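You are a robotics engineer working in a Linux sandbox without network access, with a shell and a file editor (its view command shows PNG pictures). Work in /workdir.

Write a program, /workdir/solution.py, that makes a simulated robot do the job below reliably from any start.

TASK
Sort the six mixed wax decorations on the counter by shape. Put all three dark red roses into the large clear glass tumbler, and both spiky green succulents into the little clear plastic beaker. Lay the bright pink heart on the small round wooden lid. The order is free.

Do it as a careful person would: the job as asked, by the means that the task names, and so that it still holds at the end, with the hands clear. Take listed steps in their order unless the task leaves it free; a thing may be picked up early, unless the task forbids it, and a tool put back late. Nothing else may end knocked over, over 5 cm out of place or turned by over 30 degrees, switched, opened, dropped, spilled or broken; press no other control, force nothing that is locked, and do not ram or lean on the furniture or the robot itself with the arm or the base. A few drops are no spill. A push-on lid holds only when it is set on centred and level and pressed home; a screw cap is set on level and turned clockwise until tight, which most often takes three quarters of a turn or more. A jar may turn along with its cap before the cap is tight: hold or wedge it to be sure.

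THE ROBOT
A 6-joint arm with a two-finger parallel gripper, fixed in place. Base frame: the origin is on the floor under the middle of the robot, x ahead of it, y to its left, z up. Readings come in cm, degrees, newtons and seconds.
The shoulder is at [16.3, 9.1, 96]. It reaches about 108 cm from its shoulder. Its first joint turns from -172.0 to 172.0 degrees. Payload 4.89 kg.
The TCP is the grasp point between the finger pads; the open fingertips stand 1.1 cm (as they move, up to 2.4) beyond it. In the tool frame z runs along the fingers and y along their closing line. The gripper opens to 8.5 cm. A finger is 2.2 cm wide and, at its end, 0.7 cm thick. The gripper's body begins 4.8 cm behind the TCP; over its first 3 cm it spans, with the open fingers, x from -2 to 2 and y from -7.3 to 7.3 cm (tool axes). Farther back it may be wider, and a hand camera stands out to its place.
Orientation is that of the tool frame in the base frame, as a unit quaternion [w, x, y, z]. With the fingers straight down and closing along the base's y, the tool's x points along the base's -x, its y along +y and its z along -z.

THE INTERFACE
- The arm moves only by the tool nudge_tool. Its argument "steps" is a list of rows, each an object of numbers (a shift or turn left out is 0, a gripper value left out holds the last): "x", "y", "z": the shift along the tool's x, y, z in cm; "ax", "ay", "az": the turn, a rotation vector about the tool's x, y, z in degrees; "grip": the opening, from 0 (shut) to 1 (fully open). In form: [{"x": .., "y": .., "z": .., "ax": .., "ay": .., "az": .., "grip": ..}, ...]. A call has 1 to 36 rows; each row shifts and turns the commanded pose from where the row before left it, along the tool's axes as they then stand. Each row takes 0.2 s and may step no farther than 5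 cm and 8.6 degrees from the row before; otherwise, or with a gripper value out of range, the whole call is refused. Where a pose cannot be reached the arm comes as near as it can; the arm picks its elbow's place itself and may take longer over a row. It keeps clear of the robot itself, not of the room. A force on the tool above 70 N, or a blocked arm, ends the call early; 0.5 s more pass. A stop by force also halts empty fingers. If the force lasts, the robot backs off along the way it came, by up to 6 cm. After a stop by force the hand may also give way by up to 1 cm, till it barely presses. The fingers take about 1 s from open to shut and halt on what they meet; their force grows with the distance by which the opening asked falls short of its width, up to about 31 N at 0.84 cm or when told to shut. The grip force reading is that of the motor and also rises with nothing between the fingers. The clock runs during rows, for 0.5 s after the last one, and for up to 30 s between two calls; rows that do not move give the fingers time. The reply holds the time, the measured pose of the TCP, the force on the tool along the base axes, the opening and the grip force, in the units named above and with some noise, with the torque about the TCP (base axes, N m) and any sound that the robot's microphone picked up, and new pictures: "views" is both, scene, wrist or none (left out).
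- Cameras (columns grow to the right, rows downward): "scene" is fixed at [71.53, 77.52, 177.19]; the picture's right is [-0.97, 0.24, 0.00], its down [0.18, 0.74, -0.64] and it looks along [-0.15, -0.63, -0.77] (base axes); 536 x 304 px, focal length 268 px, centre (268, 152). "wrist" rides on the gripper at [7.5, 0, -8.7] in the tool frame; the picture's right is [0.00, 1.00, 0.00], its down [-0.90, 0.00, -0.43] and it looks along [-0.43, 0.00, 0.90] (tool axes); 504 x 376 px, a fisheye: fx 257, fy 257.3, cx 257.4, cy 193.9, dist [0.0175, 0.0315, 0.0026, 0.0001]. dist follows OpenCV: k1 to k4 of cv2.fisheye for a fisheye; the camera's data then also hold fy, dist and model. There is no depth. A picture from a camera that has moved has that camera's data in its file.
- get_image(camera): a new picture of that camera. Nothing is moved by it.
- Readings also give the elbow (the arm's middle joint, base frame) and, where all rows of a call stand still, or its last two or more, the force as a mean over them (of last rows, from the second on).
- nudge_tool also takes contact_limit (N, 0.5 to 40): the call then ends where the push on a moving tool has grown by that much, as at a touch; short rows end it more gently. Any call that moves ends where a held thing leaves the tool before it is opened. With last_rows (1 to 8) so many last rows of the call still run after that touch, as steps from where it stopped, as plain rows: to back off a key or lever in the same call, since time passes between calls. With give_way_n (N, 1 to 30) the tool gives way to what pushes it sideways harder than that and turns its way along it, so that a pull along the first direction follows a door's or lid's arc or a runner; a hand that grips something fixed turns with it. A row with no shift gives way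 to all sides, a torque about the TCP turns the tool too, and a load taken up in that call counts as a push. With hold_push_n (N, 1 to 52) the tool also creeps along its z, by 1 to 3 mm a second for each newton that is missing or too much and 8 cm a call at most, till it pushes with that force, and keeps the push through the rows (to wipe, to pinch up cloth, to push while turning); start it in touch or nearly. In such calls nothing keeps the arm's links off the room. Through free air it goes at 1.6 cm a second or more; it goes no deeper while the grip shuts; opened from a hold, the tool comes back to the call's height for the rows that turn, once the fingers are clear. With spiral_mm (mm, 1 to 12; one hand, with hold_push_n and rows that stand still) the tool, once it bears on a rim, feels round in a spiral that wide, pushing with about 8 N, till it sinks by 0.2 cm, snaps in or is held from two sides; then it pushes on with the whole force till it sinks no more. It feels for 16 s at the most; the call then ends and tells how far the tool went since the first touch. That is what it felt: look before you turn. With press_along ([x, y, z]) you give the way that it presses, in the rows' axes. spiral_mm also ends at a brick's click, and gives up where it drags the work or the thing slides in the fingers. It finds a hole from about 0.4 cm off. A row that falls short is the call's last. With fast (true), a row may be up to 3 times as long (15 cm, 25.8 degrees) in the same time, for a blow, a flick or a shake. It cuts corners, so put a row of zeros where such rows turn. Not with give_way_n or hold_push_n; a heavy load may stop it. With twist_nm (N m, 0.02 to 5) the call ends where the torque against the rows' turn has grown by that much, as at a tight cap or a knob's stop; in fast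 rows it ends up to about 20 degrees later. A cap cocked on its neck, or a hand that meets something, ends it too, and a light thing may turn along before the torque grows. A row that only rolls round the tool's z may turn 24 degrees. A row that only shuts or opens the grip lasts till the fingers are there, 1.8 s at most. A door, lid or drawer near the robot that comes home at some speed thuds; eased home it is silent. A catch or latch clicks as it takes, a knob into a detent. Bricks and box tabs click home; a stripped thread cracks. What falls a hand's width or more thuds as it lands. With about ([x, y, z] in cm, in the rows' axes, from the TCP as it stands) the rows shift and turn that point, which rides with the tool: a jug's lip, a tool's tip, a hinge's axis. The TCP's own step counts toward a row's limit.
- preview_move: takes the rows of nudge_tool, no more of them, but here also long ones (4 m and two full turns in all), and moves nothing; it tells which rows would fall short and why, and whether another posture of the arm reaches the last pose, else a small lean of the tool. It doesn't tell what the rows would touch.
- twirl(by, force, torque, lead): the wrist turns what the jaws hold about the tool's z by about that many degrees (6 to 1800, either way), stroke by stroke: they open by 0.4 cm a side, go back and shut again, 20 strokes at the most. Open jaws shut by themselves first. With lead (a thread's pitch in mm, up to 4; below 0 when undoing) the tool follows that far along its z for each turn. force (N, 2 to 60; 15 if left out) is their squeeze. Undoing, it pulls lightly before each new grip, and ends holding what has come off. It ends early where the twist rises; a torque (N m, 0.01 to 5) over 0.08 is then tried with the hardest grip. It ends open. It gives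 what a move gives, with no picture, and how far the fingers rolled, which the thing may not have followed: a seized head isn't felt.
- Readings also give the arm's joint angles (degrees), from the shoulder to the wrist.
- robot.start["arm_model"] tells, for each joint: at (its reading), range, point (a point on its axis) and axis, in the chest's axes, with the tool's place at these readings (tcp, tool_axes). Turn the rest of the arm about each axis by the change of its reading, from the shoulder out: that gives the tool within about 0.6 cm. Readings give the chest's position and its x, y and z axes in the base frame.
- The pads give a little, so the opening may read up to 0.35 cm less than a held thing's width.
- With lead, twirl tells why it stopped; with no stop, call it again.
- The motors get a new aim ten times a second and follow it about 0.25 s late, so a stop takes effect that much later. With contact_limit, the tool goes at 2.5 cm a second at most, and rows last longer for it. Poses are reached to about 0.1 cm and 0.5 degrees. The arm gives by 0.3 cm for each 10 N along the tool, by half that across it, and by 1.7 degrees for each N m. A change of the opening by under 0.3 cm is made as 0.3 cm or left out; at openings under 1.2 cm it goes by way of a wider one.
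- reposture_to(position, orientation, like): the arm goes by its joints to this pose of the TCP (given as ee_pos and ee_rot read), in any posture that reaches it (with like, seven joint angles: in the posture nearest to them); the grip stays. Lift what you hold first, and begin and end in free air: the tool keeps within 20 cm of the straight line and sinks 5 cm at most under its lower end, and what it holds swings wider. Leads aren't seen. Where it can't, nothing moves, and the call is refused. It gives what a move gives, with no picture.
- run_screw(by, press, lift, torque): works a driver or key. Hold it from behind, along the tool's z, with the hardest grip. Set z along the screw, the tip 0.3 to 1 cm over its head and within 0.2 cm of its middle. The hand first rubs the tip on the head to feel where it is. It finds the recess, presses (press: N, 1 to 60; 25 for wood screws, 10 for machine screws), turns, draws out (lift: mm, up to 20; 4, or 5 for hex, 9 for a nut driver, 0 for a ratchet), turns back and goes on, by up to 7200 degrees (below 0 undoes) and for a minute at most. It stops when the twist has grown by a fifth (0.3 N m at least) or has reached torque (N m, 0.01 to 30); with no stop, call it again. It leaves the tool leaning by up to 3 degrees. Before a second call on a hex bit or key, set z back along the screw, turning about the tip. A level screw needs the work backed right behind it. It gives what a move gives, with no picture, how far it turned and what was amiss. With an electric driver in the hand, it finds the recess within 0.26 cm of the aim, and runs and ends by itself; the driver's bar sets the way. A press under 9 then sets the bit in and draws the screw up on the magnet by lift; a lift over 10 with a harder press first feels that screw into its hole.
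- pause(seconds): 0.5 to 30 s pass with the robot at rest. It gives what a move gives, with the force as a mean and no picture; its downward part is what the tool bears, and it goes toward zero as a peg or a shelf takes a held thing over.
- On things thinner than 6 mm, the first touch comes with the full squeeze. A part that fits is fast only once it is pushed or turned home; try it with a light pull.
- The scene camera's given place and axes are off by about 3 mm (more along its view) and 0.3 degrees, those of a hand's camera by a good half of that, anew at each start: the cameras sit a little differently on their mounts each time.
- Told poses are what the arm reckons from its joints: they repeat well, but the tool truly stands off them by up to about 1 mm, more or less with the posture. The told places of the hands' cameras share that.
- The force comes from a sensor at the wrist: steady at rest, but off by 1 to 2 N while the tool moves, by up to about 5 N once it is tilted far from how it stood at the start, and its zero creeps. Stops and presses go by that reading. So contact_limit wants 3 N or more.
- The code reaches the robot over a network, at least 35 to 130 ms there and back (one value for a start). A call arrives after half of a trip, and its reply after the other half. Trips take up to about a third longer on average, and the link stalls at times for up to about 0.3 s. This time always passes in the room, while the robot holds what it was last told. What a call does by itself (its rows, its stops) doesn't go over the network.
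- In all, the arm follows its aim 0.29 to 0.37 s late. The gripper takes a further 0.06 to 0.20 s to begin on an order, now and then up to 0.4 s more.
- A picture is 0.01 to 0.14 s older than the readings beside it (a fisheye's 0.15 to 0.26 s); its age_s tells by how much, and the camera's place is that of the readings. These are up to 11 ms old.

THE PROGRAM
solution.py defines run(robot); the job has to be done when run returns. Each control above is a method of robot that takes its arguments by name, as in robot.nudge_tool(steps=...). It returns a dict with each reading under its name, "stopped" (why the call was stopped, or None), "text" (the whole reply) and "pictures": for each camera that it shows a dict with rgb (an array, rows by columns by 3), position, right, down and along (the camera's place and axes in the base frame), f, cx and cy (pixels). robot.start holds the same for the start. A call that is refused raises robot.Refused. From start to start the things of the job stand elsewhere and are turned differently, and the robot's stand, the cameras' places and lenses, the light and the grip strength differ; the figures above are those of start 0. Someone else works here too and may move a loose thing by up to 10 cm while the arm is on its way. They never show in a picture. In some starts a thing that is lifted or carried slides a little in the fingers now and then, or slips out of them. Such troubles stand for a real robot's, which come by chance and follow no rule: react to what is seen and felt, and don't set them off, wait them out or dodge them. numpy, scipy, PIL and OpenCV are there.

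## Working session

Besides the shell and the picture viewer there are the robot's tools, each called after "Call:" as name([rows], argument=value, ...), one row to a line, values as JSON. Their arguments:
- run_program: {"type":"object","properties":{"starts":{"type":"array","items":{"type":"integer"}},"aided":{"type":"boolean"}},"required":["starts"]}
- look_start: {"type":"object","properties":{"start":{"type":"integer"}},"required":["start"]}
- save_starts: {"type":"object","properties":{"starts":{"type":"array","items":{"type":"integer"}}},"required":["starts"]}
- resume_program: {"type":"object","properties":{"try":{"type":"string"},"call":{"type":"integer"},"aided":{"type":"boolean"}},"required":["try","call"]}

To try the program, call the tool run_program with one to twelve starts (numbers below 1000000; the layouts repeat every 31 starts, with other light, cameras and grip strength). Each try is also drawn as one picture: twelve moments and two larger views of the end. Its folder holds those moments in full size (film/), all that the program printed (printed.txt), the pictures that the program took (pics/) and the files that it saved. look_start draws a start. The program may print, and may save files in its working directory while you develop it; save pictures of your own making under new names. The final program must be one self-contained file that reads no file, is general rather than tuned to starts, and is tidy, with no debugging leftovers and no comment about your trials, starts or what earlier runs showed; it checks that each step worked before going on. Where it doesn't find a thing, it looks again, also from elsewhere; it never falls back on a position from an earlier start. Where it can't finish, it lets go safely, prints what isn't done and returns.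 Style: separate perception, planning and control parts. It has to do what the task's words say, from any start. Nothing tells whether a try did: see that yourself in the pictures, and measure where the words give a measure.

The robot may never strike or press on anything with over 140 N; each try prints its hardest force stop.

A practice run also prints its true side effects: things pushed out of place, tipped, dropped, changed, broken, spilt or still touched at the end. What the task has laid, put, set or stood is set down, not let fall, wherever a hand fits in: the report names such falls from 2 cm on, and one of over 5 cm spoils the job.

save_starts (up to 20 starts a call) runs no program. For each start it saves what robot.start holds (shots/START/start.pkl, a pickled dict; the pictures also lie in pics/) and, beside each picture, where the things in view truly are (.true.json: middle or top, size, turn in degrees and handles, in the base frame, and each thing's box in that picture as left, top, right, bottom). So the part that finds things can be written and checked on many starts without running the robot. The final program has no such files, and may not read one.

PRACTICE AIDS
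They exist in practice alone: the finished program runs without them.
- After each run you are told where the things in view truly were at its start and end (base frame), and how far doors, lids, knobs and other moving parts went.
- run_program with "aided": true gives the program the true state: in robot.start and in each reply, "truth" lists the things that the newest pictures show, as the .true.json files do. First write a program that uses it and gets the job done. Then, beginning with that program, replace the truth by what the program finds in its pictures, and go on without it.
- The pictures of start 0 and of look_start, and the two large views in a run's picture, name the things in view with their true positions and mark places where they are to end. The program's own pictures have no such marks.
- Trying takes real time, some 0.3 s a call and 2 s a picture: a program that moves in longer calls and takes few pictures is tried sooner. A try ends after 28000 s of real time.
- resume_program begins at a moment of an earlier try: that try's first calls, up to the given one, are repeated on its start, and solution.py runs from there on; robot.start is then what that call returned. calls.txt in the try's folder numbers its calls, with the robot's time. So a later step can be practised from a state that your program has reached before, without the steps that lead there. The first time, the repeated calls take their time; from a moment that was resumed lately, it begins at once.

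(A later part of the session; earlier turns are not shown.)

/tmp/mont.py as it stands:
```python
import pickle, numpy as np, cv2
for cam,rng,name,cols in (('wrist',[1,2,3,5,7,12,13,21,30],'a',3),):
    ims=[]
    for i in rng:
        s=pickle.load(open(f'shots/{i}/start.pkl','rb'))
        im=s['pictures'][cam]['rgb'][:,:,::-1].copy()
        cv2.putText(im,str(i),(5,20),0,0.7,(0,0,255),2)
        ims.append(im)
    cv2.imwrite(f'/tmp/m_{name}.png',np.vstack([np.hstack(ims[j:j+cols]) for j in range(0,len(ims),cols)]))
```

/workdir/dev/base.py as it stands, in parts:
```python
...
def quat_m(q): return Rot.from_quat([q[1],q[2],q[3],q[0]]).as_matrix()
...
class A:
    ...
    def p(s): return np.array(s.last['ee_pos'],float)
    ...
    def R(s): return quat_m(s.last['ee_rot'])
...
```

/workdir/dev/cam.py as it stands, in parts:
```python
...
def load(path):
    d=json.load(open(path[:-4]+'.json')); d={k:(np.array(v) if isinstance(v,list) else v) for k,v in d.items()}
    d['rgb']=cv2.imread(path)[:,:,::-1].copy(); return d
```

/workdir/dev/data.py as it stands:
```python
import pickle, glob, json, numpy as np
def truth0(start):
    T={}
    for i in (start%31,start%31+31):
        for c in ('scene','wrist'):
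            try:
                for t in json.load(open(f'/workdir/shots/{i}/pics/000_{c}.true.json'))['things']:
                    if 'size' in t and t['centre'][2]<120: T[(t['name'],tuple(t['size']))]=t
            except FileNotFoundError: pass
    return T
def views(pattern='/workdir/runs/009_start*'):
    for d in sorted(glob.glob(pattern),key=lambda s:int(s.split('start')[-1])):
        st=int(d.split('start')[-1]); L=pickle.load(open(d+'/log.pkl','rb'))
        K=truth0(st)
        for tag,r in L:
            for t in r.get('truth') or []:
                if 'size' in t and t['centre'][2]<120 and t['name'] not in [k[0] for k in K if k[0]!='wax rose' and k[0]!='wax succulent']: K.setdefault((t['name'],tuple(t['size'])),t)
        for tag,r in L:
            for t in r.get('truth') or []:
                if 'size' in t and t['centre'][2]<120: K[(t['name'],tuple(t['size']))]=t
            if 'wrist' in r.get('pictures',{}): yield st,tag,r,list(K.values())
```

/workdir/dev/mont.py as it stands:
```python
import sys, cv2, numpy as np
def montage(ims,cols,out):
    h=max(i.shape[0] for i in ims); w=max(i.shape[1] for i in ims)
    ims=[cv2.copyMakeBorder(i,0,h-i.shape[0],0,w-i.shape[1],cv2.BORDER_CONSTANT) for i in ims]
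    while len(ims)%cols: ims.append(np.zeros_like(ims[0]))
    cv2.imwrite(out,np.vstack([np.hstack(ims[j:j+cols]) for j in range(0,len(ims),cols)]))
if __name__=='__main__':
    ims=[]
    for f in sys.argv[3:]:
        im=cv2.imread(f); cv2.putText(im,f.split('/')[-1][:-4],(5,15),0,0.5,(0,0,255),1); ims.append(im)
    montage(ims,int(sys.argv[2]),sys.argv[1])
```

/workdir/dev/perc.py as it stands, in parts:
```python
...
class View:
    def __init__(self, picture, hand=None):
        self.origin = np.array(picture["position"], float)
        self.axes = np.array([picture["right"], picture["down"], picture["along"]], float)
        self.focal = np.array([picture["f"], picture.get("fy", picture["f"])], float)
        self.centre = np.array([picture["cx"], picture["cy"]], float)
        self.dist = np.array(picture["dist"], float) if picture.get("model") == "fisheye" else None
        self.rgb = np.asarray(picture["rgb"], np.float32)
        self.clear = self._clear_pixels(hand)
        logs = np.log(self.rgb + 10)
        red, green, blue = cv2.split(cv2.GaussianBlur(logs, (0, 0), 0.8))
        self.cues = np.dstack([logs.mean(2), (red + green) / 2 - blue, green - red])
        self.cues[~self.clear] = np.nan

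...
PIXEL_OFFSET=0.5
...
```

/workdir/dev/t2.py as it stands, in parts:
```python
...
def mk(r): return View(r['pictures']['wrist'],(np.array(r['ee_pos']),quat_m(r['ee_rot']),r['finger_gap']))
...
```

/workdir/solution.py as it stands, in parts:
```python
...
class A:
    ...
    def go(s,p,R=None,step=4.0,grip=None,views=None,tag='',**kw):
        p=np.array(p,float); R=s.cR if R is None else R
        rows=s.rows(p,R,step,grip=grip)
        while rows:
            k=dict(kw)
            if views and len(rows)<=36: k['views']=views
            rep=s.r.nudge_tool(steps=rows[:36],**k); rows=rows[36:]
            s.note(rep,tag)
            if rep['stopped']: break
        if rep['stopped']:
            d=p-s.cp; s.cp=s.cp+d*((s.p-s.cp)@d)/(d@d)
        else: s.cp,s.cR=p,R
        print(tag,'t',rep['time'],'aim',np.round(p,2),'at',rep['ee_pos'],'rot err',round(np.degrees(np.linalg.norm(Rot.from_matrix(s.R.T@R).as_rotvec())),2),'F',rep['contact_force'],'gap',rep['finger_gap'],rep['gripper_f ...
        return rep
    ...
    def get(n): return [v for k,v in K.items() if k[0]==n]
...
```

View /workdir/pics/m1.png

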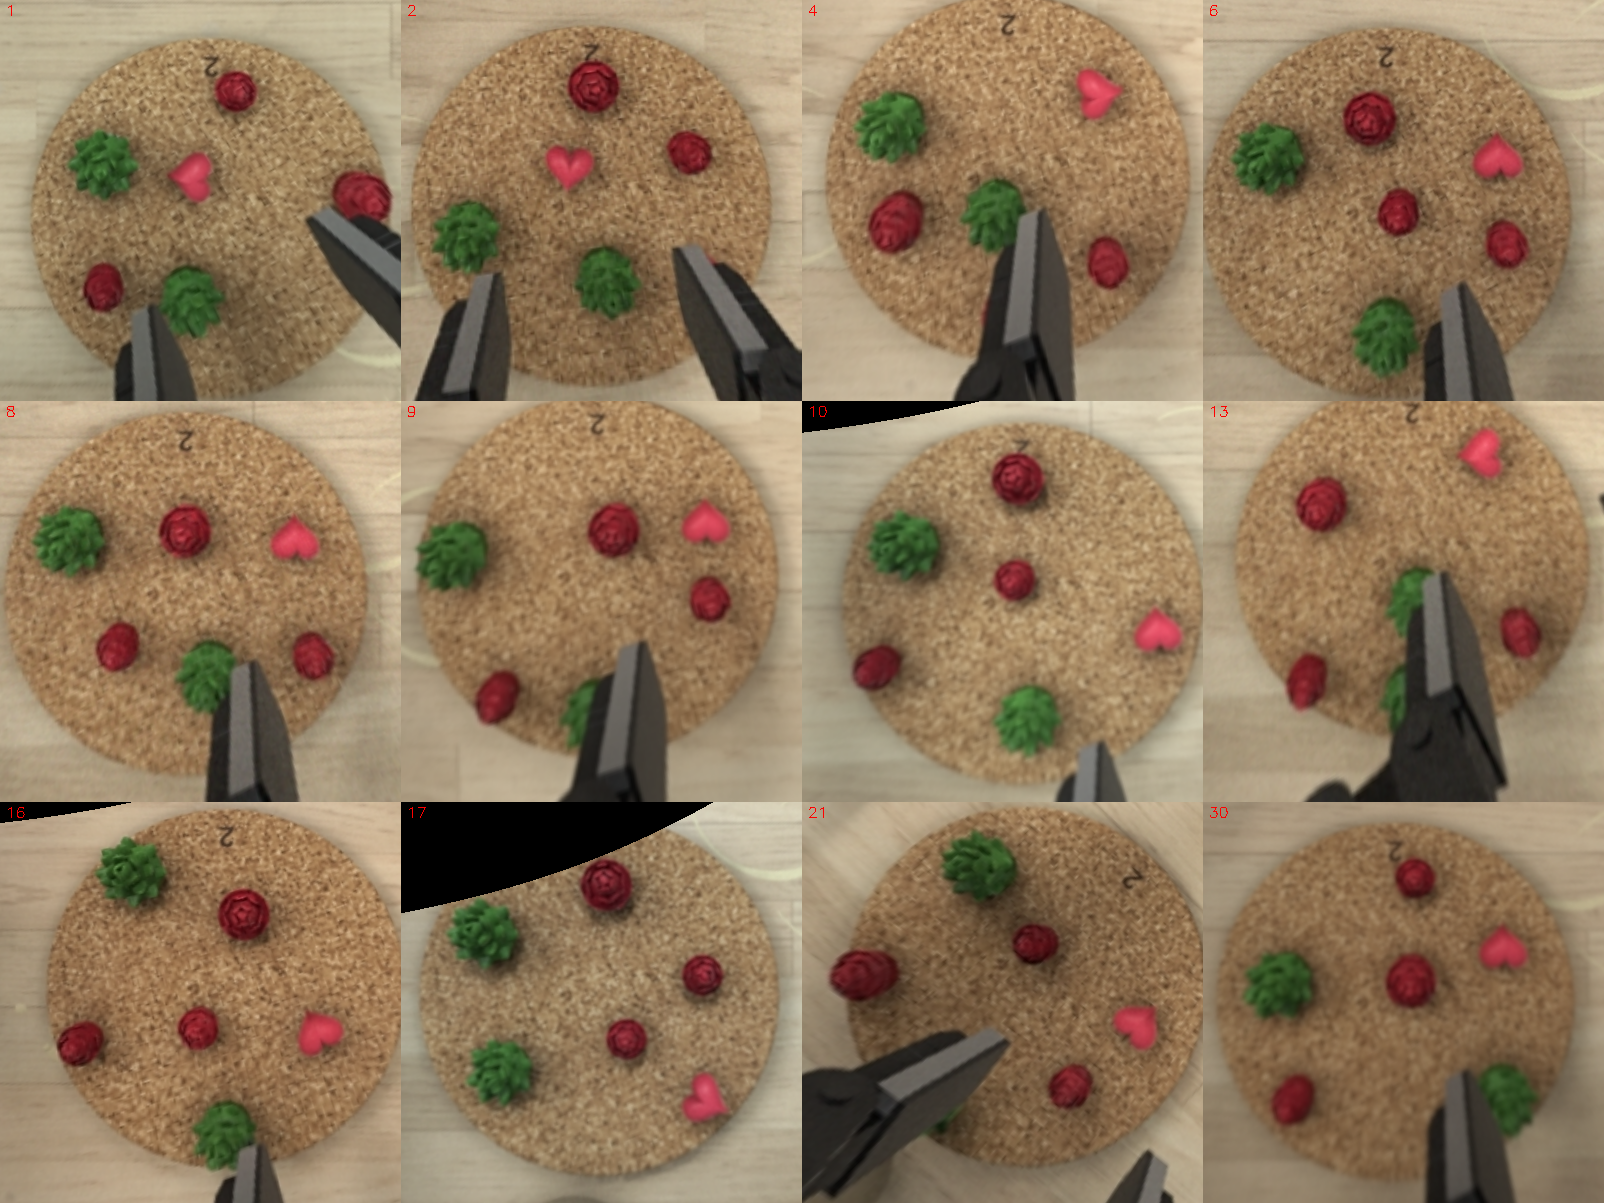

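```bash
cd /workdir; cat >> dev/perc.py <<'E'

def blobs(view):
    light, warm, green = view.raw.transpose(2, 0, 1)
    out = []
    for colour, mask in (("red", green < -0.6), ("green", (green > 0.08) & (1.5 * green + warm > 0.62))):
        mask = cv2.morphologyEx(mask.astype(np.uint8), cv2.MORPH_CLOSE, np.ones((3, 3), np.uint8))
        count, labels = cv2.connectedComponents(mask)
        for label in range(1, count):
            rows, cols = np.nonzero(labels == label)
            if len(rows) < 8: continue
            rays = view.rays(np.c_[cols, rows] + PIXEL_OFFSET)
            ray = rays.mean(0); ray /= np.linalg.norm(ray)
            grown = cv2.dilate((labels == label).astype(np.uint8), np.ones((3, 3), np.uint8)) > 0
            whole = view.clear[grown].all() and rows.min() > 0 and cols.min() > 0 and cols.max() < mask.shape[1] - 1
            k = int(np.sqrt(len(rows)) * 0.9) | 1
            around = (cv2.dilate((labels == label).astype(np.uint8), np.ones((2 * k + 1, 2 * k + 1), np.uint8)) > cv2.dilate((labels == label).astype(np.uint8), np.ones((k, k), np.uint8))) & view.clear
            sur = np.median(view.raw[around], 0) if around.any() else np.zeros(3)
            out.append(dict(colour=colour, ray=ray, n=len(rows), whole=whole, light=np.median(light[rows, cols]), sur=sur, col=np.median(view.raw[rows, cols], 0), px=(cols.mean(), rows.mean())))
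    return out
E
sed -i 's/        self.cues\[~self.clear\] = np.nan/        self.raw = self.cues.copy()\n        self.cues[~self.clear] = np.nan/' dev/perc.py
cat > dev/t7.py <<'E'
import sys,time; sys.path.insert(0,'dev')
from t2 import *
import collections
bias={1:(-.04,-.17),2:(-.03,.15),4:(-.2,-.13),6:(-.27,.1),8:(.23,0),9:(-.08,-.3),10:(-.02,-.1),13:(0,.26),16:(-.04,-.07),17:(.06,.21),21:(.06,-.15),30:(.28,-.1)}
D=collections.defaultdict(list)
for st,tag,r,T in views():
    v=mk(r); R=quat_m(r['ee_rot']); v.origin-=R@np.r_[bias[st],0]
    ref=np.percentile(v.raw[v.clear][:,0],70)
    for b in blobs(v):
        if b['ray'][2]>-0.2: continue
        d=(92.9-v.origin[2])/b['ray'][2]; p=v.origin+d*b['ray']; size=2*np.sqrt(b['n']/np.pi)*d/257
        P=[t for t in T if t['name'].startswith('wax')]
        t=min(P,key=lambda t:np.linalg.norm(t['centre'][:2]-p[:2])); e=p[:2]-t['centre'][:2]
        if np.linalg.norm(e)>2:
            if size>1.0: print('false',st,tag,b['colour'],p.round(),round(size,1),b['col'].round(2),b['whole'])
            continue
        if not b['whole']: continue
        h=b['ray'][:2]/np.linalg.norm(b['ray'][:2]); tan=np.linalg.norm(b['ray'][:2])/-b['ray'][2]
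        D[(t['name'],t['size'][0],t['size'][2],tag in('trivet','heart'))].append([e@h,e@[-h[1],h[0]],tan,size,b['light']-ref,b['light']-b['sur'][0],b['light']-b['sur'][0]-1.3*b['sur'][1],*b['col'][1:]])
np.set_printoptions(precision=2,suppress=True,linewidth=200)
print('along across tan size light-ref light-sur corrected warm green')
for k in sorted(D):
    x=np.array(D[k]); f=np.linalg.lstsq(x[:,2:3],x[:,0],rcond=None)[0][0]
    print(k,len(x),'height %.2f'%(0.9+f),'res %.2f %.2f'%(np.std(x[:,0]-f*x[:,2]),x[:,1].std())); print('   min',x.min(0),'\n   med',np.median(x,0),'\n   max',x.max(0))
E
python3 dev/t7.py
```

```text
false 1 survey green [78.  1. 93.] 1.4 [4.21 0.14 0.33] True
false 1 survey green [83. -7. 93.] 1.1 [4.49 0.14 0.33] True
false 1 survey green [81.  2. 93.] 1.1 [4.28 0.14 0.32] True
false 2 plastic beaker green [ 81. -19.  93.] 1.0 [3.46 0.21 0.32] True
false 2 plastic beaker green [ 82. -22.  93.] 1.2 [3.41 0.21 0.32] True
false 2 plastic beaker green [ 81. -19.  93.] 1.1 [3.55 0.21 0.32] True
false 2 plastic beaker green [ 82. -22.  93.] 1.2 [3.51 0.21 0.31] True
false 4 plastic beaker green [ 86. -13.  93.] 1.0 [3.37 0.2  0.32] True
false 8 plastic beaker green [92. -6. 93.] 1.4 [3.66 0.2  0.31] True
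false 8 plastic beaker green [93. -9. 93.] 1.1 [3.51 0.21 0.31] True
false 8 plastic beaker green [92. -6. 93.] 1.2 [3.37 0.2  0.32] True
false 8 plastic beaker green [97. -8. 93.] 1.3 [3.34 0.19 0.33] True
along across tan size light-ref light-sur corrected warm green
('wax heart', 2.5, 1.4, False) 62 height 0.59 res 0.21 0.19
   min [-0.76 -0.46  0.38  1.79 -0.8  -0.36 -0.9   0.27 -0.99] 
   med [-0.3  -0.06  0.79  2.14 -0.59 -0.23 -0.77  0.36 -0.91] 
   max [ 0.2   0.46  1.63  2.37 -0.49 -0.12 -0.59  0.43 -0.74]
('wax heart', 2.5, 1.4, True) 24 height 0.70 res 0.15 0.13
   min [-0.4  -0.25  0.24  1.97 -0.63 -0.21 -0.8   0.27 -1.01] 
   med [-0.03 -0.12  0.37  2.03 -0.54 -0.18 -0.74  0.33 -0.96] 
   max [ 0.16  0.17  0.68  2.11 -0.48 -0.13 -0.62  0.36 -0.9 ]
('wax rose', 2.4, 1.8, False) 67 height 0.58 res 0.19 0.12
   min [-0.87 -0.27  0.34  1.34 -1.33 -0.84 -1.38  0.33 -1.07] 
   med [-0.31 -0.01  0.84  2.03 -1.04 -0.64 -1.2   0.45 -0.95] 
   max [ 0.29  0.31  1.95  2.35 -0.85 -0.49 -0.98  0.53 -0.69]
('wax rose', 2.4, 1.8, True) 22 height 0.60 res 0.06 0.05
   min [-0.43 -0.12  0.17  1.91 -1.17 -0.81 -1.33  0.35 -1.15] 
   med [-0.11 -0.01  0.45  1.98 -1.05 -0.65 -1.2   0.43 -1.05] 
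   max [ 0.05  0.1   0.82  2.09 -0.94 -0.56 -1.06  0.46 -0.95]
('wax rose', 2.4, 2.0, False) 70 height 0.58 res 0.18 0.11
   min [-0.89 -0.26  0.4   1.51 -1.4  -0.93 -1.49  0.37 -1.14] 
   med [-0.28 -0.01  0.79  2.09 -1.12 -0.71 -1.26  0.46 -1.03] 
   max [ 0.33  0.29  1.76  2.43 -0.85 -0.49 -1.05  0.54 -0.73]
('wax rose', 2.4, 2.0, True) 23 height 0.55 res 0.08 0.07
   min [-0.59 -0.15  0.14  1.95 -1.45 -0.91 -1.46  0.36 -1.16] 
   med [-0.16  0.02  0.51  2.01 -1.12 -0.74 -1.3   0.44 -1.06] 
   max [ 0.01  0.15  0.93  2.14 -1.06 -0.64 -1.18  0.47 -0.96]
('wax rose', 3.0, 2.1, False) 65 height 0.64 res 0.16 0.12
   min [-0.66 -0.23  0.32  1.94 -1.32 -0.84 -1.37  0.34 -1.09] 
   med [-0.2  -0.01  0.7   2.58 -1.03 -0.67 -1.21  0.44 -0.99] 
   max [ 0.28  0.31  1.43  2.83 -0.85 -0.45 -0.95  0.5  -0.77]
('wax rose', 3.0, 2.1, True) 23 height 0.70 res 0.08 0.09
   min [-0.37 -0.19  0.08  2.45 -1.36 -0.94 -1.46  0.35 -1.17] 
   med [-0.02  0.03  0.27  2.56 -1.13 -0.76 -1.31  0.43 -1.08] 
   max [ 0.09  0.21  0.94  2.67 -0.96 -0.66 -1.22  0.46 -0.97]
('wax succulent', 3.3, 2.3, False) 61 height 0.77 res 0.12 0.10
   min [-0.5  -0.22  0.5   2.02 -1.38 -0.86 -1.41  0.35  0.22] 
   med [-0.13 -0.01  0.86  2.92 -0.99 -0.59 -1.13  0.46  0.37] 
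   max [ 0.2   0.29  1.62  3.44 -0.79 -0.46 -0.96  0.49  0.43]
('wax succulent', 3.3, 2.3, True) 15 height 0.80 res 0.05 0.04
   min [-0.16 -0.07  0.33  2.75 -1.12 -0.67 -1.22  0.38  0.38] 
   med [-0.05 -0.    0.58  2.84 -0.97 -0.58 -1.12  0.46  0.4 ] 
   max [ 0.04  0.08  0.8   2.97 -0.92 -0.53 -1.06  0.48  0.46]
('wax succulent', 3.4, 2.4, False) 67 height 0.81 res 0.13 0.11
   min [-0.38 -0.24  0.28  2.4  -1.3  -0.98 -1.37  0.37  0.23] 
   med [-0.09 -0.01  0.72  3.09 -0.95 -0.6  -1.14  0.47  0.39] 
   max [ 0.47  0.3   1.56  3.54 -0.76 -0.46 -0.97  0.51  0.45]
('wax succulent', 3.4, 2.4, True) 22 height 0.90 res 0.08 0.09
   min [-0.13 -0.22  0.07  2.98 -1.23 -0.8  -1.34  0.39  0.37] 
   med [ 0.03  0.03  0.36  3.12 -1.   -0.68 -1.21  0.46  0.41] 
   max [ 0.17  0.12  0.7   3.31 -0.9  -0.5  -1.08  0.5   0.46]
```

```bash
cd /workdir
python3 - <<'E'
import sys; sys.path.insert(0,'/workdir/dev')
from data import *
last={}
for st,tag,r,T in views(): last[st]=T
for st,T in last.items():
    print(st,[(t['name'].split()[-1],t['centre'],t['size'][::2] if t['name']!='soy wax slab' else (t['size'],t['yaw'])) for t in T if t['name'] in('kitchen roll','wick tin','soy wax slab','wooden candle lid')])
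print({(tuple(d['chest position']),tuple(d['arm_model']['point'][0]),tuple(d['ee_pos'])) for d in (pickle.load(open(f'shots/{i}/start.pkl','rb')) for i in range(40))})
E
python3 dev/mont.py pics/m1.png 3 runs/009_start21/pics/000_scene.png runs/009_start21/pics/00[0124]_wrist.png runs/009_start21/pics/017_wrist.png
```

```text
1 [('lid', [68.8, 53.9, 91.7], [8.4, 1.5]), ('tin', [90.3, 28.6, 94.0], [7.8, 6.0]), ('roll', [101.3, -21.4, 102.5], [11.2, 23.0]), ('slab', [76.2, 75.6, 92.8], ([24.0, 13.0, 3.6], -82.0))]
2 [('lid', [64.3, 50.9, 91.7], [8.4, 1.5]), ('slab', [80.3, 54.9, 92.8], ([24.0, 13.0, 3.6], -82.0)), ('roll', [101.3, -26.4, 102.5], [11.2, 23.0]), ('tin', [90.3, 23.6, 94.0], [7.8, 6.0])]
4 [('lid', [59.1, 52.5, 91.7], [8.4, 1.5]), ('tin', [95.3, 28.6, 94.0], [7.8, 6.0]), ('slab', [85.3, 61.5, 92.8], ([24.0, 13.0, 3.6], -82.0)), ('roll', [106.3, -21.4, 102.5], [11.2, 23.0])]
6 [('lid', [64.1, 73.9, 91.7], [8.4, 1.5]), ('tin', [90.3, 28.6, 94.0], [7.8, 6.0]), ('roll', [101.3, -21.4, 102.5], [11.2, 23.0]), ('slab', [90.3, 75.6, 92.8], ([24.0, 13.0, 3.6], -82.0))]
8 [('lid', [79.0, 50.9, 91.7], [8.4, 1.5]), ('tin', [95.3, 23.6, 94.0], [7.8, 6.0]), ('roll', [106.3, -26.4, 102.5], [11.2, 23.0]), ('slab', [90.4, 70.6, 92.8], ([24.0, 13.0, 3.6], -82.0))]
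9 [('lid', [73.0, 35.7, 91.7], [8.4, 1.5]), ('slab', [85.3, 57.5, 92.8], ([24.0, 13.0, 3.6], -82.0)), ('roll', [106.3, -21.4, 102.5], [11.2, 23.0]), ('tin', [95.3, 28.6, 94.0], [7.8, 6.0])]
10 [('lid', [67.7, 50.3, 91.7], [8.4, 1.5]), ('tin', [100.3, 18.6, 94.0], [7.8, 6.0]), ('roll', [111.3, -31.4, 102.5], [11.2, 23.0]), ('slab', [95.2, 65.6, 92.8], ([24.0, 13.0, 3.6], -82.0))]
13 [('lid', [63.7, 42.3, 91.7], [8.4, 1.5]), ('tin', [90.3, 23.6, 94.0], [7.8, 6.0]), ('slab', [86.1, 70.6, 96.4], ([24.0, 13.0, 3.6], -93.0))]
16 [('lid', [61.6, 36.3, 91.7], [8.4, 1.5]), ('tin', [95.3, 23.6, 94.0], [7.8, 6.0]), ('roll', [106.3, -26.4, 102.5], [11.2, 23.0]), ('slab', [85.3, 63.1, 92.8], ([24.0, 13.0, 3.6], -82.0))]
17 [('lid', [87.6, 40.8, 91.7], [8.4, 1.5]), ('tin', [90.3, 23.6, 94.0], [7.8, 6.0]), ('roll', [101.3, -26.4, 102.5], [11.2, 23.0]), ('slab', [90.9, 70.6, 96.4], ([24.0, 13.0, 3.6], -93.0))]
21 [('lid', [75.1, -35.8, 91.7], [8.4, 1.5]), ('tin', [55.8, -50.7, 94.0], [7.8, 6.0]), ('slab', [89.4, -17.9, 92.8], ([24.0, 13.0, 3.6], -127.0)), ('roll', [28.2, -93.8, 102.5], [11.2, 23.0])]
30 [('lid', [70.9, 70.4, 91.7], [8.4, 1.5]), ('tin', [95.3, 28.6, 94.0], [7.8, 6.0]), ('roll', [106.3, -21.4, 102.5], [11.2, 23.0]), ('slab', [94.3, 75.6, 92.8], ([24.0, 13.0, 3.6], -82.0))]
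{((-0.0, -0.02, 96.01), (6.0, 0.0, 0.0), (25.34, 29.38, 131.72)), ((-0.0, 0.02, 96.01), (6.0, 0.0, 0.0), (36.21, -13.93, 130.76)), ((0.02, 0.0, 96.0), (6.0, 0.0, 0.0), (51.57, 1.74, 122.67)), ((-0.03, -0.01, 96.0), (6.0, 0.0, 0.0), (52.59, -2.04, 123.23)), ((0.0, -0.01, 96.0), (6.0, 0.0, 0.0), (47.13, -5.33, 126.77)), ((0.0, 0.0, 96.0), (6.0, 0.0, 0.0), (49.08, 16.11, 122.52)), ((0.01, -0.0, 96.0), (6.0, 0.0, 0.0), (20.43, 42.78, 125.68)), ((-0.0, 0.0, 96.02), (6.0, 0.0, 0.0), (43.84, -14.71, 123.44)), ((0.01, 0.02, 96.02), (6.0, 0.0, 0.0), (37.96, -8.07, 131.85)), ((0.0, -0.02, 95.98), (6.0, 0.0, 0.0), (44.39, -13.25, 125.73)), ((-0.0, 0.0, 96.0), (6.0, 0.0, 0.0), (20.45, 39.57, 123.67)), ((-0.01, -0.02, 96.0), (6.0, 0.0, 0.0), (47.23, -4.42, 125.72)), ((-0.01, 0.02, 96.01), (6.0, 0.0, 0.0), (38.71, 2.74, 131.67)), ((0.01, -0.02, 96.0), (6.0, 0.0, 0.0), (18.34, 34.2, 130.35)), ((-0.0, -0.01, 96.0), (6.0, 0.0, 0.0), (49.58, -26.23, 122.51)), ((0.0, -0.0, 95.99), (6.0, 0.0, 0.0), (31.97, 21.86, 127.02)), ((-0.01, -0.01, 96.0), (6.0, 0.0, 0.0), (45.54, 13.19, 123.05)), ((-0.02, -0.02, 95.99), (6.0, 0.0, 0.0), (39.19, 33.17, 124.38)), ((0.0, -0.01, 95.99), (6.0, 0.0, 0.0), (45.61, -13.13, 125.48)), ((0.01, -0.0, 96.01), (6.0, 0.0, 0.0), (28.57, 37.89, 125.08)), ((0.0, -0.02, 95.98), (6.0, 0.0, 0.0), (47.47, 8.07, 125.85)), ((0.0, -0.02, 95.99), (6.0, 0.0, 0.0), (33.57, 19.45, 122.6)), ((0.02, 0.02, 96.0), (6.0, 0.0, 0.0), (46.22, -10.58, 125.33)), ((-0.0, 0.01, 96.0), (6.0, 0.0, 0.0), (30.53, 36.29, 123.3)), ((-0.0, -0.0, 95.99), (6.0, 0.0, 0.0), (23.3, 31.11, 131.89)), ((0.01, 0.01, 95.99), (6.0, 0.0, 0.0), (56.01, 0.35, 121.99)), ((-0.01, -0.0, 96.01), (6.0, 0.0, 0.0), (46.08, -2.13, 127.82)), ((0.01, 0.0, 95.98), (6.0, 0.0, 0.0), (38.77, -2.0, 130.11)), ((0.0, 0.01, 96.0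), (6.0, 0.0, 0.0), (35.12, 16.56, 131.86)), ((-0.0, -0.01, 96.01), (6.0, 0.0, 0.0), (37.9, -8.59, 129.81)), ((-0.02, -0.0, 96.02), (6.0, 0.0, 0.0), (43.93, 17.92, 127.96)), ((-0.01, -0.01, 95.99), (6.0, 0.0, 0.0), (35.17, 27.12, 128.04)), ((0.02, 0.01, 95.98), (6.0, 0.0, 0.0), (33.8, 19.02, 124.82)), ((0.0, 0.01, 96.0), (6.0, 0.0, 0.0), (38.07, -7.5, 131.33)), ((-0.0, -0.0, 95.99), (6.0, 0.0, 0.0), (38.46, -5.2, 131.82)), ((0.01, 0.01, 95.99), (6.0, 0.0, 0.0), (35.9, 14.76, 129.85)), ((-0.01, -0.0, 96.01), (6.0, 0.0, 0.0), (38.22, 6.73, 131.11)), ((0.0, -0.01, 96.01), (6.0, 0.0, 0.0), (47.32, 3.11, 122.79)), ((0.02, 0.01, 96.0), (6.0, 0.0, 0.0), (35.54, 31.37, 124.76)), ((-0.02, 0.02, 96.0), (6.0, 0.0, 0.0), (21.16, 32.59, 130.47))}
```

View /workdir/pics/m1.png

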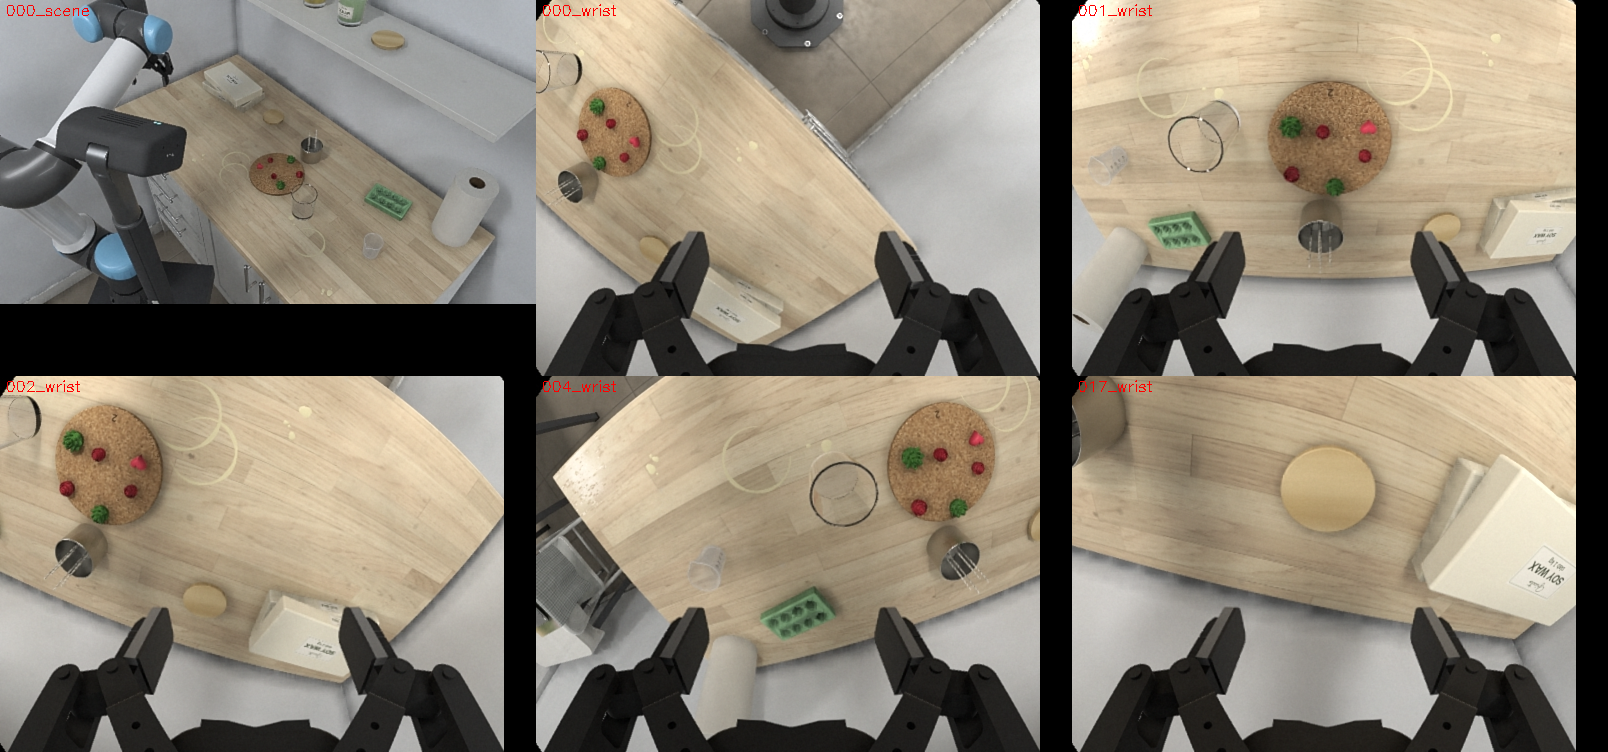

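```bash
cd /workdir; cat > dev/prog.py <<'E'
"""Sorts wax decorations by shape: roses into the glass, succulents into the beaker, the heart onto the lid.

Lengths are in cm, angles in degrees and forces in N. A "place" is an (x, y) pair in the base frame.
"""
from collections import Counter
from dataclasses import dataclass, replace
from typing import Callable, NamedTuple, Optional

import cv2
import numpy as np
from scipy.spatial.transform import Rotation


# ======================================================================================================
# The robot's build
# ======================================================================================================

SHOULDER = np.array([6.0, 0.0, 96.0])   # on the axis of the first joint
ARM_SPAN = 80.3                         # upper arm and forearm, nearly stretched
WRIST_ASIDE, WRIST_LINK, TOOL_LENGTH = 13.4, 10.0, 24.2
FULL_GAP = 8.5
FINGER_HALF_WIDTH, FINGER_THICKNESS, KNUCKLE_BEHIND_TIP = 1.1, 1.4, 4.2


def tip_length(gap):
    """How far the fingertips stand beyond the TCP; the fingers swing forward as they close."""
    return 5.75 * np.cos(np.arcsin((gap / 2 - 0.57) / 5.75)) - 3.3


def box(xs, ys, zs):
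    """Points over a box that is given by its bounds."""
    return np.array([(x, y, z) for x in np.linspace(*xs, 3) for y in np.linspace(*ys, 3) for z in zs])


def finger_parts(gap):
    """Tip, shank and knuckle of both fingers as convex sets of points in the tool frame."""
    tip, inner = tip_length(gap), gap / 2
    across, knuckle = (-FINGER_HALF_WIDTH, FINGER_HALF_WIDTH), tip - KNUCKLE_BEHIND_TIP
    parts = [box(across, (inner, inner + 0.7), (tip, tip - 0.8)),
             box(across, (inner, inner + FINGER_THICKNESS), (tip - 0.8, knuckle)),
             np.vstack([box(across, (inner, inner + 3.1), (knuckle,)),
                        box((-1.9, 1.9), (inner - 0.3, 6.0), (tip - 8.0,))])]
    return parts + [part * (1, -1, 1) for part in parts]


def hand_points(gap):
    """Points over the fingers, the palm and the hand camera in the tool frame."""
    palm, camera = box((-3.8, 3.8), (-4.5, 4.5), (-8.0,)), box((5.0, 10.0), (-2.5, 2.5), (-6.5,))
    return np.vstack(finger_parts(gap) + [palm, camera])


def wrap(angle):
    return (angle + 180) % 360 - 180


def heading(angle):
    return np.array([np.cos(np.radians(angle)), np.sin(np.radians(angle))])


def distance(first, second):
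    """Distance on the level."""
    return float(np.hypot(first[0] - second[0], first[1] - second[1]))


def bearing(place):
    return float(np.degrees(np.arctan2(place[1] - SHOULDER[1], place[0] - SHOULDER[0])))


# ======================================================================================================
# Perception
# ======================================================================================================

LIGHT, WARM, GREEN = range(3)   # colour channels: log brightness, yellow against blue, green against red


class View:
    """A picture with its camera model. `hand` is the tool's (position, axes, gap) for the hand camera."""

    def __init__(self, picture, hand=None, mount_error=(0.0, 0.0, 0.0)):
        self.hand = hand
        self.origin = np.array(picture["position"], float) - (hand[1] @ mount_error if hand else 0)
        self.axes = np.array([picture["right"], picture["down"], picture["along"]], float)
        self.focal = np.array([picture["f"], picture.get("fy", picture["f"])], float)
        self.centre = np.array([picture["cx"], picture["cy"]], float) - 0.5
        self.fisheye = picture["dist"] if picture.get("model") == "fisheye" else None
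        logs = np.log(np.asarray(picture["rgb"], np.float32) + 10)
        red, green, blue = cv2.split(cv2.GaussianBlur(logs, (0, 0), 0.8))
        self.colours = np.dstack([logs.mean(2), (red + green) / 2 - blue, green - red])
        self.clear = self._clear_of_hand() & (np.max(picture["rgb"], axis=2) > 2)

    def _image_radius(self, angle):
        if self.fisheye is None:
            return np.tan(np.minimum(angle, 1.5))
        return angle * (1 + sum(k * angle ** (2 * i + 2) for i, k in enumerate(self.fisheye)))

    def pixels(self, points):
        local = (np.asarray(points, float) - self.origin) @ self.axes.T
        aside = np.maximum(np.linalg.norm(local[..., :2], axis=-1, keepdims=True), 1e-9)
        radius = self._image_radius(np.arctan2(aside, local[..., 2:]))
        return self.centre + self.focal * local[..., :2] * radius / aside

    def rays(self, pixels):
        flat = (np.asarray(pixels, float) - self.centre) / self.focal
        radius = np.maximum(np.linalg.norm(flat, axis=-1, keepdims=True), 1e-9)
        angles = np.linspace(0, 1.5, 1000)
        angle = np.interp(radius, self._image_radius(angles), angles)
        return np.concatenate([flat / radius * np.sin(angle), np.cos(angle)], -1) @ self.axes

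    def point_at(self, ray, z):
        return self.origin + ray * (z - self.origin[2]) / ray[2]

    def _clear_of_hand(self):
        hidden = np.zeros(self.colours.shape[:2], np.uint8)
        if self.hand:
            position, axes, gap = self.hand
            for part in finger_parts(gap):
                outline = self.pixels(position + part @ axes.T).round().astype(np.int32)
                cv2.fillConvexPoly(hidden, cv2.convexHull(outline), 1)
            hidden[int(self.pixels(position + axes[:, 2] * (tip_length(gap) - 5.5))[1]):] = 1
        return cv2.dilate(hidden, np.ones((7, 7), np.uint8)) == 0

    def from_above(self, middle, z, cells, cell):
        """The colours on a square grid in the plane at height z; NaN where it is not seen."""
        steps = np.arange(-cells, cells + 1) * cell
        x, y = np.meshgrid(middle[0] + steps, middle[1] + steps, indexing="ij")
        where = self.pixels(np.dstack([x, y, np.full_like(x, z)])).astype(np.float32)
        return resample(np.where(self.clear[..., None], self.colours, np.nan), where[..., 1], where[..., 0])


def resample(image, rows, columns):
    return cv2.remap(image, columns, rows, cv2.INTER_LINEAR, borderValue=(np.nan,) * 4)


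# Each cue rates a spot on an outline from at(d), the colours d cm outside of it; 1 is a clear match.

def dark_line(at):
    return (np.minimum(at(-0.4), at(0.4)) - at(0))[..., LIGHT] / 0.35


def pale_line(at):
    inner, line, outer = (at(offset) @ np.float32([1, -1.5, 0]) for offset in (-0.25, 0, 0.25))
    return (line - np.maximum(inner, outer)) / 0.1


def pale_patch(at):
    inner, outer = at(-0.4), at(0.5)
    paler = (np.minimum(outer, at(1.1)) - inner)[..., WARM] / 0.04
    change = np.abs(outer - inner)
    return np.minimum(paler, 3 - np.maximum(change[..., LIGHT] / 0.12, change[..., GREEN] / 0.05))


def warm_patch(at):
    return (np.minimum(at(-0.4), at(-1.5)) - at(0.5))[..., WARM] / 0.08


def dark_patch(at):
    return (np.minimum(at(0.5), at(1.2)) - np.maximum(at(-0.7), at(-1.5)))[..., LIGHT] / 0.3


@dataclass(frozen=True)
class Round:
    """An upright round thing on the counter."""
    name: str
    radius: float                   # at its top
    height: float
    foot: float                     # radius at the counter, if the foot belongs to the outline sought
    cue: Callable
    sure: float                     # outline score from which it counts as found
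    rim_cue: Optional[Callable] = None
    floor: Optional[float] = None   # height of the inner floor, if it is hollow
    sticks_out: float = 0.0         # how far its contents stand above its top


GLASS = Round("glass", 3.8, 9.1, 0.0, dark_line, 0.42, rim_cue=dark_line, floor=1.35)
BEAKER = Round("beaker", 2.6, 6.3, 2.0, pale_patch, 0.78, rim_cue=pale_line, floor=0.4)
LID = Round("lid", 4.2, 1.5, 4.2, warm_patch, 0.58)
TRIVET = Round("trivet", 9.5, 1.0, 9.5, warm_patch, 0.55)
WICK_TIN = Round("wick tin", 3.85, 6.0, 0.0, dark_patch, 0.68, floor=0.2, sticks_out=6.2)
ROUNDS = (GLASS, BEAKER, LID, TRIVET, WICK_TIN)


@dataclass(frozen=True)
class Kind:
    name: str
    count: int
    home: Round


ROSE, SUCCULENT, HEART = Kind("rose", 3, GLASS), Kind("succulent", 2, BEAKER), Kind("heart", 1, LID)
KINDS = (ROSE, SUCCULENT, HEART)
PIECE_HEIGHT, PIECE_MIDDLE = 2.4, 0.7    # of the tallest piece; of the middle of a piece's outline


class Sighting(NamedTuple):
    score: float
    place: np.ndarray


def match_outline(view, thing, cue, counter, middle, reach, cell, least_seen, sides):
    """The place within `reach` of `middle` at which the outline of the thing fits the picture best."""
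    top, grain = counter + thing.height, min(cell, 0.15)
    cells = int((reach + thing.radius + 8) / grain) if thing.foot else int((reach + thing.radius + 2) / grain)
    plan = view.from_above(middle, top, cells, grain)
    steps = np.arange(-int(reach / cell), int(reach / cell) + 1, dtype=np.float32) * cell
    centres = np.dstack(np.meshgrid(steps, steps, indexing="ij"))
    shrink = np.float32((view.origin[2] - top) / (view.origin[2] - counter))
    foot_shift = (np.float32(view.origin[:2] - middle) - centres) * (1 - shrink)
    total, seen = np.zeros((2, len(steps), len(steps)), np.float32)
    for angle in np.arange(sides) * 360 / sides:
        way = np.float32(heading(angle))
        edge = centres + thing.radius * way
        if thing.foot:
            foot_is_outermost = foot_shift @ way + thing.foot * shrink > thing.radius
            edge = np.where(foot_is_outermost[..., None], centres + foot_shift + thing.foot * shrink * way, edge)
        votes = np.tanh(cue(lambda offset: resample(plan, *cv2.split((edge + offset * way) / grain + cells))))
        seen += np.isfinite(votes)
        total += np.nan_to_num(votes)
    scores = total / np.maximum(seen, least_seen * sides)
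    best = np.unravel_index(cv2.GaussianBlur(scores, (0, 0), 0.7).argmax(), scores.shape)
    return Sighting(float(scores[best]), middle + centres[best])


def find_round(view, thing, counter, middle, reach):
    """Searches a wide area."""
    cell = 0.2 if thing.cue is dark_line else 0.4
    return match_outline(view, thing, thing.cue, counter, middle, reach, cell, 0.7, 32)


def pinpoint_round(view, thing, counter, expected, reach):
    """The exact place of a thing below the hand, which hides part of it; None if it is not there."""
    if thing.rim_cue:
        thing, cue, enough = replace(thing, foot=0.0), thing.rim_cue, 0.42
    else:
        cue, enough = thing.cue, 0.55
    rough = match_outline(view, thing, cue, counter, expected, reach, 0.1, 0.4, 48)
    exact = match_outline(view, thing, cue, counter, rough.place, 0.4, 0.04, 0.4, 72)
    return exact.place if exact.score >= enough else None


class Blob(NamedTuple):
    """A patch of a decoration's colour."""
    kind: Kind
    ray: np.ndarray
    angle: float    # its diameter as seen from the camera, in radians
    whole: bool     # not cut by the fingers or the picture's edge


def find_blobs(view):
    light, warm, green = cv2.split(view.colours)
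    daylight = np.percentile(light[view.clear], 70)
    inside = cv2.erode(np.uint8(view.clear), np.ones((3, 3), np.uint8), borderValue=0) > 0
    blobs = []
    for is_red, mask in ((True, green < -0.6), (False, (green > 0.08) & (1.5 * green + warm > 0.62))):
        count, labels = cv2.connectedComponents(cv2.morphologyEx(np.uint8(mask), cv2.MORPH_CLOSE, np.ones((3, 3))))
        for label in range(1, count):
            rows, columns = np.nonzero(labels == label)
            if len(rows) < 12 or (not is_red and np.median(warm[rows, columns]) < 0.27):
                continue
            bright = np.median(light[rows, columns]) > daylight - 0.8
            ray = view.rays(np.c_[columns, rows]).mean(0)
            blobs.append(Blob((HEART if bright else ROSE) if is_red else SUCCULENT, ray / np.linalg.norm(ray),
                              2 * np.sqrt(len(rows) / np.pi) / view.focal[0], inside[rows, columns].all()))
    return [blob for blob in blobs if blob.ray[2] < -0.3]


def heart_direction(view, place, z):
    """The direction in which the heart points."""
    cells, cell = 22, 0.08
    red = view.from_above(place, z, cells, cell)[..., GREEN] < -0.6
    x, y = np.mgrid[-cells:cells + 1, -cells:cells + 1] * cell
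    radius, angle = np.hypot(x, y), np.degrees(np.arctan2(y, x))

    def fit(direction):
        outline = np.interp(abs(wrap(angle - direction)), (0, 20, 55, 95, 135, 160, 180),
                            (1.35, 1.05, 0.85, 1.05, 1.2, 1.0, 0.7))
        return np.mean(red == (radius < outline))
    return max(range(0, 360, 5), key=fit)


@dataclass(eq=False)
class Piece:
    kind: Kind
    place: np.ndarray
    base: float         # height of what it lies on
    width: float
    seen_from: float    # distance of the camera


class Scene:
    """What is known about the things on the counter."""

    def __init__(self, counter):
        self.counter = counter
        self.rounds = {}    # Round -> best Sighting
        self.loose = []     # pieces that are not yet where they belong

    def place_of(self, thing):
        """Where a thing is, or None unless it has been recognised for sure."""
        sighting = self.rounds.get(thing)
        return sighting.place if sighting and sighting.score >= thing.sure else None

    def top_of(self, thing):
        return self.counter + thing.height

    def note_rounds(self, view, things=ROUNDS):
        middle = view.point_at(view.axes[2], self.counter)[:2] / 2 + view.origin[:2] / 2
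        for thing in things:
            sighting = find_round(view, thing, self.counter, middle, 42)
            if thing not in self.rounds or sighting.score > self.rounds[thing].score:
                self.rounds[thing] = sighting

    def is_over(self, thing, place, margin=0.0):
        centre = self.place_of(thing)
        return centre is not None and distance(place, centre) < thing.radius + margin

    def base_at(self, place):
        return max([self.top_of(thing) for thing in (TRIVET, LID) if self.is_over(thing, place)] + [self.counter])

    def seen_in(self, view, blob, thing):
        """Whether a blob lies in a hollow thing, or on a flat one, as far as this view tells."""
        if thing.floor is None:
            return self.is_over(thing, view.point_at(blob.ray, self.top_of(thing) + PIECE_MIDDLE), -1.0)
        heights = self.counter + np.linspace(thing.floor + PIECE_MIDDLE, thing.height - 1, 6)
        return any(self.is_over(thing, view.point_at(blob.ray, z), -0.3) for z in heights)

    def pieces_in(self, view):
        """The loose pieces that a view shows in full."""
        pieces = []
        for blob in find_blobs(view):
            if not blob.whole or any(self.seen_in(view, blob, thing) for thing in (GLASS, BEAKER, blob.kind.home)):
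                continue
            base = self.base_at(view.point_at(blob.ray, self.top_of(TRIVET) + PIECE_MIDDLE))
            middle = view.point_at(blob.ray, base + PIECE_MIDDLE)
            away = float(np.linalg.norm(middle - view.origin))
            if 1.4 < blob.angle * away < 4.2:
                pieces.append(Piece(blob.kind, middle[:2], base, blob.angle * away + 0.35, away))
        return pieces

    def note_pieces(self, view):
        """Takes the pieces of a view into the list of loose ones, and returns them."""
        pieces = self.pieces_in(view)
        for piece in pieces:
            same = [known for known in self.loose if distance(known.place, piece.place) < 2.0]
            if all(piece.seen_from < known.seen_from + 3 for known in same):
                self.loose = [known for known in self.loose if known not in same] + [piece]
        return pieces


def mount_error(scene, first, second):
    """The hand camera's offset in the tool frame, from two views of the pieces with the hand turned between."""
    shifts = [a.place - b.place for a in scene.pieces_in(first) for b in scene.pieces_in(second)
              if distance(a.place, b.place) < 1.2]
    if len(shifts) < 2:
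        return np.zeros(3)
    turned = (first.hand[1] - second.hand[1])[:2, :2]
    return np.append(np.linalg.solve(turned, np.median(shifts, axis=0)), 0.0)


# ======================================================================================================
# Planning
# ======================================================================================================

TRAVEL_HEIGHT = 15.0    # of the TCP over the counter: the fingers pass over the wicks, the wrist under the shelf
SURVEY_HEIGHT = 28.0


@dataclass(frozen=True)
class Pose:
    """A pose of the TCP. With no twist the fingers close across the line from the robot and the camera is on the
    robot's side; lean tips the fingers away from the camera, about their closing line."""
    place: np.ndarray
    z: float
    twist: float = 0.0
    lean: float = 0.0

    @property
    def position(self):
        return np.append(self.place, self.z)

    @property
    def yaw(self):
        return bearing(self.place) + self.twist

    @property
    def axes(self):
        return Rotation.from_euler("ZY", (self.yaw, 180 - self.lean), degrees=True).as_matrix()

    def toward(self, other, share):
        return Pose(*(mine + share * (theirs - mine) for mine, theirs in zip(vars(self).values(), vars(other).values())))


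def in_reach(pose):
    along = pose.axes[:, 2]
    wrist = pose.position - TOOL_LENGTH * along - SHOULDER
    swing = np.degrees(np.arctan2(wrist[1], wrist[0]) - np.arcsin(min(1.0, WRIST_ASIDE / np.hypot(*wrist[:2]))))
    aside = np.append(heading(swing + 90), 0.0)
    link = np.cross(along, aside)
    return np.linalg.norm(wrist - WRIST_LINK * link / np.linalg.norm(link) - WRIST_ASIDE * aside) <= ARM_SPAN


def leaned_to_reach(pose):
    """The pose with no more added lean than the arm needs to get there; None if no lean helps."""
    leaned = (replace(pose, lean=lean) for lean in np.arange(pose.lean, 55, 1.5))
    return next(filter(in_reach, leaned), None)


def tip_drop(gap, lean):
    """How far the lowest corner of the fingertips lies under the TCP."""
    return tip_length(gap) * np.cos(np.radians(lean)) + FINGER_HALF_WIDTH * np.sin(np.radians(lean))


def fingertip_pose(place, z, gap, twist, lean):
    """The pose that has the fingertips around `place` with their lowest corner at height z."""
    ahead = tip_length(gap) * np.sin(np.radians(lean)) * heading(bearing(place) + twist)
    return Pose(place - ahead, z + tip_drop(gap, lean), twist, lean)


def vantage(scene, target, hub):
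    """A high pose from which the hand camera sees `target`. It keeps to the robot's side of `hub`, a place on the
    counter's front half, because a shelf overhangs the back."""
    away = min(distance(target, SHOULDER) - 8, distance(hub, SHOULDER) - 6)
    lean = np.clip(np.degrees(np.arctan2(distance(target, SHOULDER) - away + 9, SURVEY_HEIGHT + 6)) - 15, 10, 35)
    return leaned_to_reach(Pose(SHOULDER[:2] + away * heading(bearing(target)), scene.counter + SURVEY_HEIGHT, 0, lean))


def places_around(hub, offsets):
    """Places at (outward, leftward) offsets from `hub`, as seen from the robot."""
    return [hub + out * heading(bearing(hub)) + left * heading(bearing(hub) + 90) for out, left in offsets]


def obstacles_near(scene, place):
    """(place, radius, top) of everything but the piece at `place` and the thing that it lies in or on."""
    rounds = [(scene.place_of(thing), thing.radius + 0.7, scene.top_of(thing) + thing.sticks_out) for thing in ROUNDS
              if scene.place_of(thing) is not None and not scene.is_over(thing, place)]
    return rounds + [(piece.place, piece.width / 2, piece.base + PIECE_HEIGHT) for piece in scene.loose
                     if distance(piece.place, place) > 1.5]


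def clearance(pose, gap, obstacles):
    """The least room, on the level, between the hand and the obstacles."""
    points = pose.position + hand_points(gap) @ pose.axes.T
    rooms = [np.linalg.norm(points[points[:, 2] < top + 0.3, :2] - place, axis=1) - radius
             for place, radius, top in obstacles]
    return min((room.min() for room in rooms if len(room)), default=np.inf)


class Approach(NamedTuple):
    merit: float
    twist: float
    lean: float


def plan_approach(scene, place, z, headroom, gap, direction=None, shunned=()):
    """The best twist and lean for bringing the fingertips straight down from z + headroom to z at `place`.

    `direction` is the yaw, either way round, that suits the piece; `shunned` holds twists that have failed."""
    obstacles, options = obstacles_near(scene, place), []
    for twist in range(-90, 91, 10):
        above = leaned_to_reach(Pose(place, z + headroom + tip_length(gap), twist))
        if above is None or leaned_to_reach(replace(above, z=scene.counter + TRAVEL_HEIGHT)) is None:
            continue
        room = clearance(fingertip_pose(place, z, gap, twist, above.lean), gap, obstacles)
        merit = min(room, 1.2) + 2 * min(room - 0.3, 0) - 0.003 * abs(twist) - 0.03 * above.lean
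        merit -= sum(abs(wrap(2 * (twist - failed))) < 70 for failed in shunned)
        if direction is not None:
            merit -= 0.02 * abs(wrap(2 * (above.yaw - direction))) / 2
        options.append(Approach(merit, twist, above.lean))
    return max(options, default=None)


def spot_in_glass(gap, already_in):
    """The offset from the glass's middle, across the closing line, that spreads the roses over its floor."""
    slack = np.sqrt(max((GLASS.radius - 0.4) ** 2 - (gap / 2 + FINGER_THICKNESS) ** 2, 0)) - FINGER_HALF_WIDTH
    return max(slack, 0) * (1, -1, 0)[already_in % 3]


# ======================================================================================================
# Control
# ======================================================================================================

class Setback(Exception):
    """A step did not work."""


class Dropped(Setback):
    """The piece has left the fingers."""


class Arm:
    GAP_STEP = 0.31     # the least change of the opening that the gripper makes
    SQUEEZE = 0.33      # asking this much less than a piece's width holds the wax without crushing it
    TOUCH = 3.0

    def __init__(self, robot):
        self.robot = robot
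        self.reading = robot.start
        self.asked_gap = self.gap
        self.carrying = False
        self.mount_error = np.zeros(3)

    @property
    def position(self):
        return np.array(self.reading["ee_pos"], float)

    @property
    def axes(self):
        w, x, y, z = self.reading["ee_rot"]
        return Rotation.from_quat((x, y, z, w)).as_matrix()

    @property
    def gap(self):
        return float(self.reading["finger_gap"])

    @property
    def pose(self):
        (_, closing, along), place = self.axes.T, self.position[:2]
        yaw = np.degrees(np.arctan2(-closing[0], closing[1]))
        lean = np.degrees(np.arctan2(along[:2] @ heading(yaw), -along[2]))
        return Pose(place, self.position[2], wrap(yaw - bearing(place)), lean)

    @property
    def tip_height(self):
        return self.position[2] - tip_drop(self.gap, self.pose.lean)

    def view_of(self, picture):
        return View(picture, (self.position, self.axes, self.gap), self.mount_error)

    def look(self):
        return self.view_of(self.robot.get_image(camera="wrist")["pictures"]["wrist"])

    def _run(self, rows, **options):
        """Runs rows; True if none was cut short."""
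        for first in range(0, len(rows), 36):
            self.reading = self.robot.nudge_tool(steps=rows[first:first + 36], **options)
            if self.carrying:
                stopped = self.reading["stopped"]
                self._keep_hold()
                if stopped:
                    return False
            elif self.reading["stopped"]:
                return False
        return True

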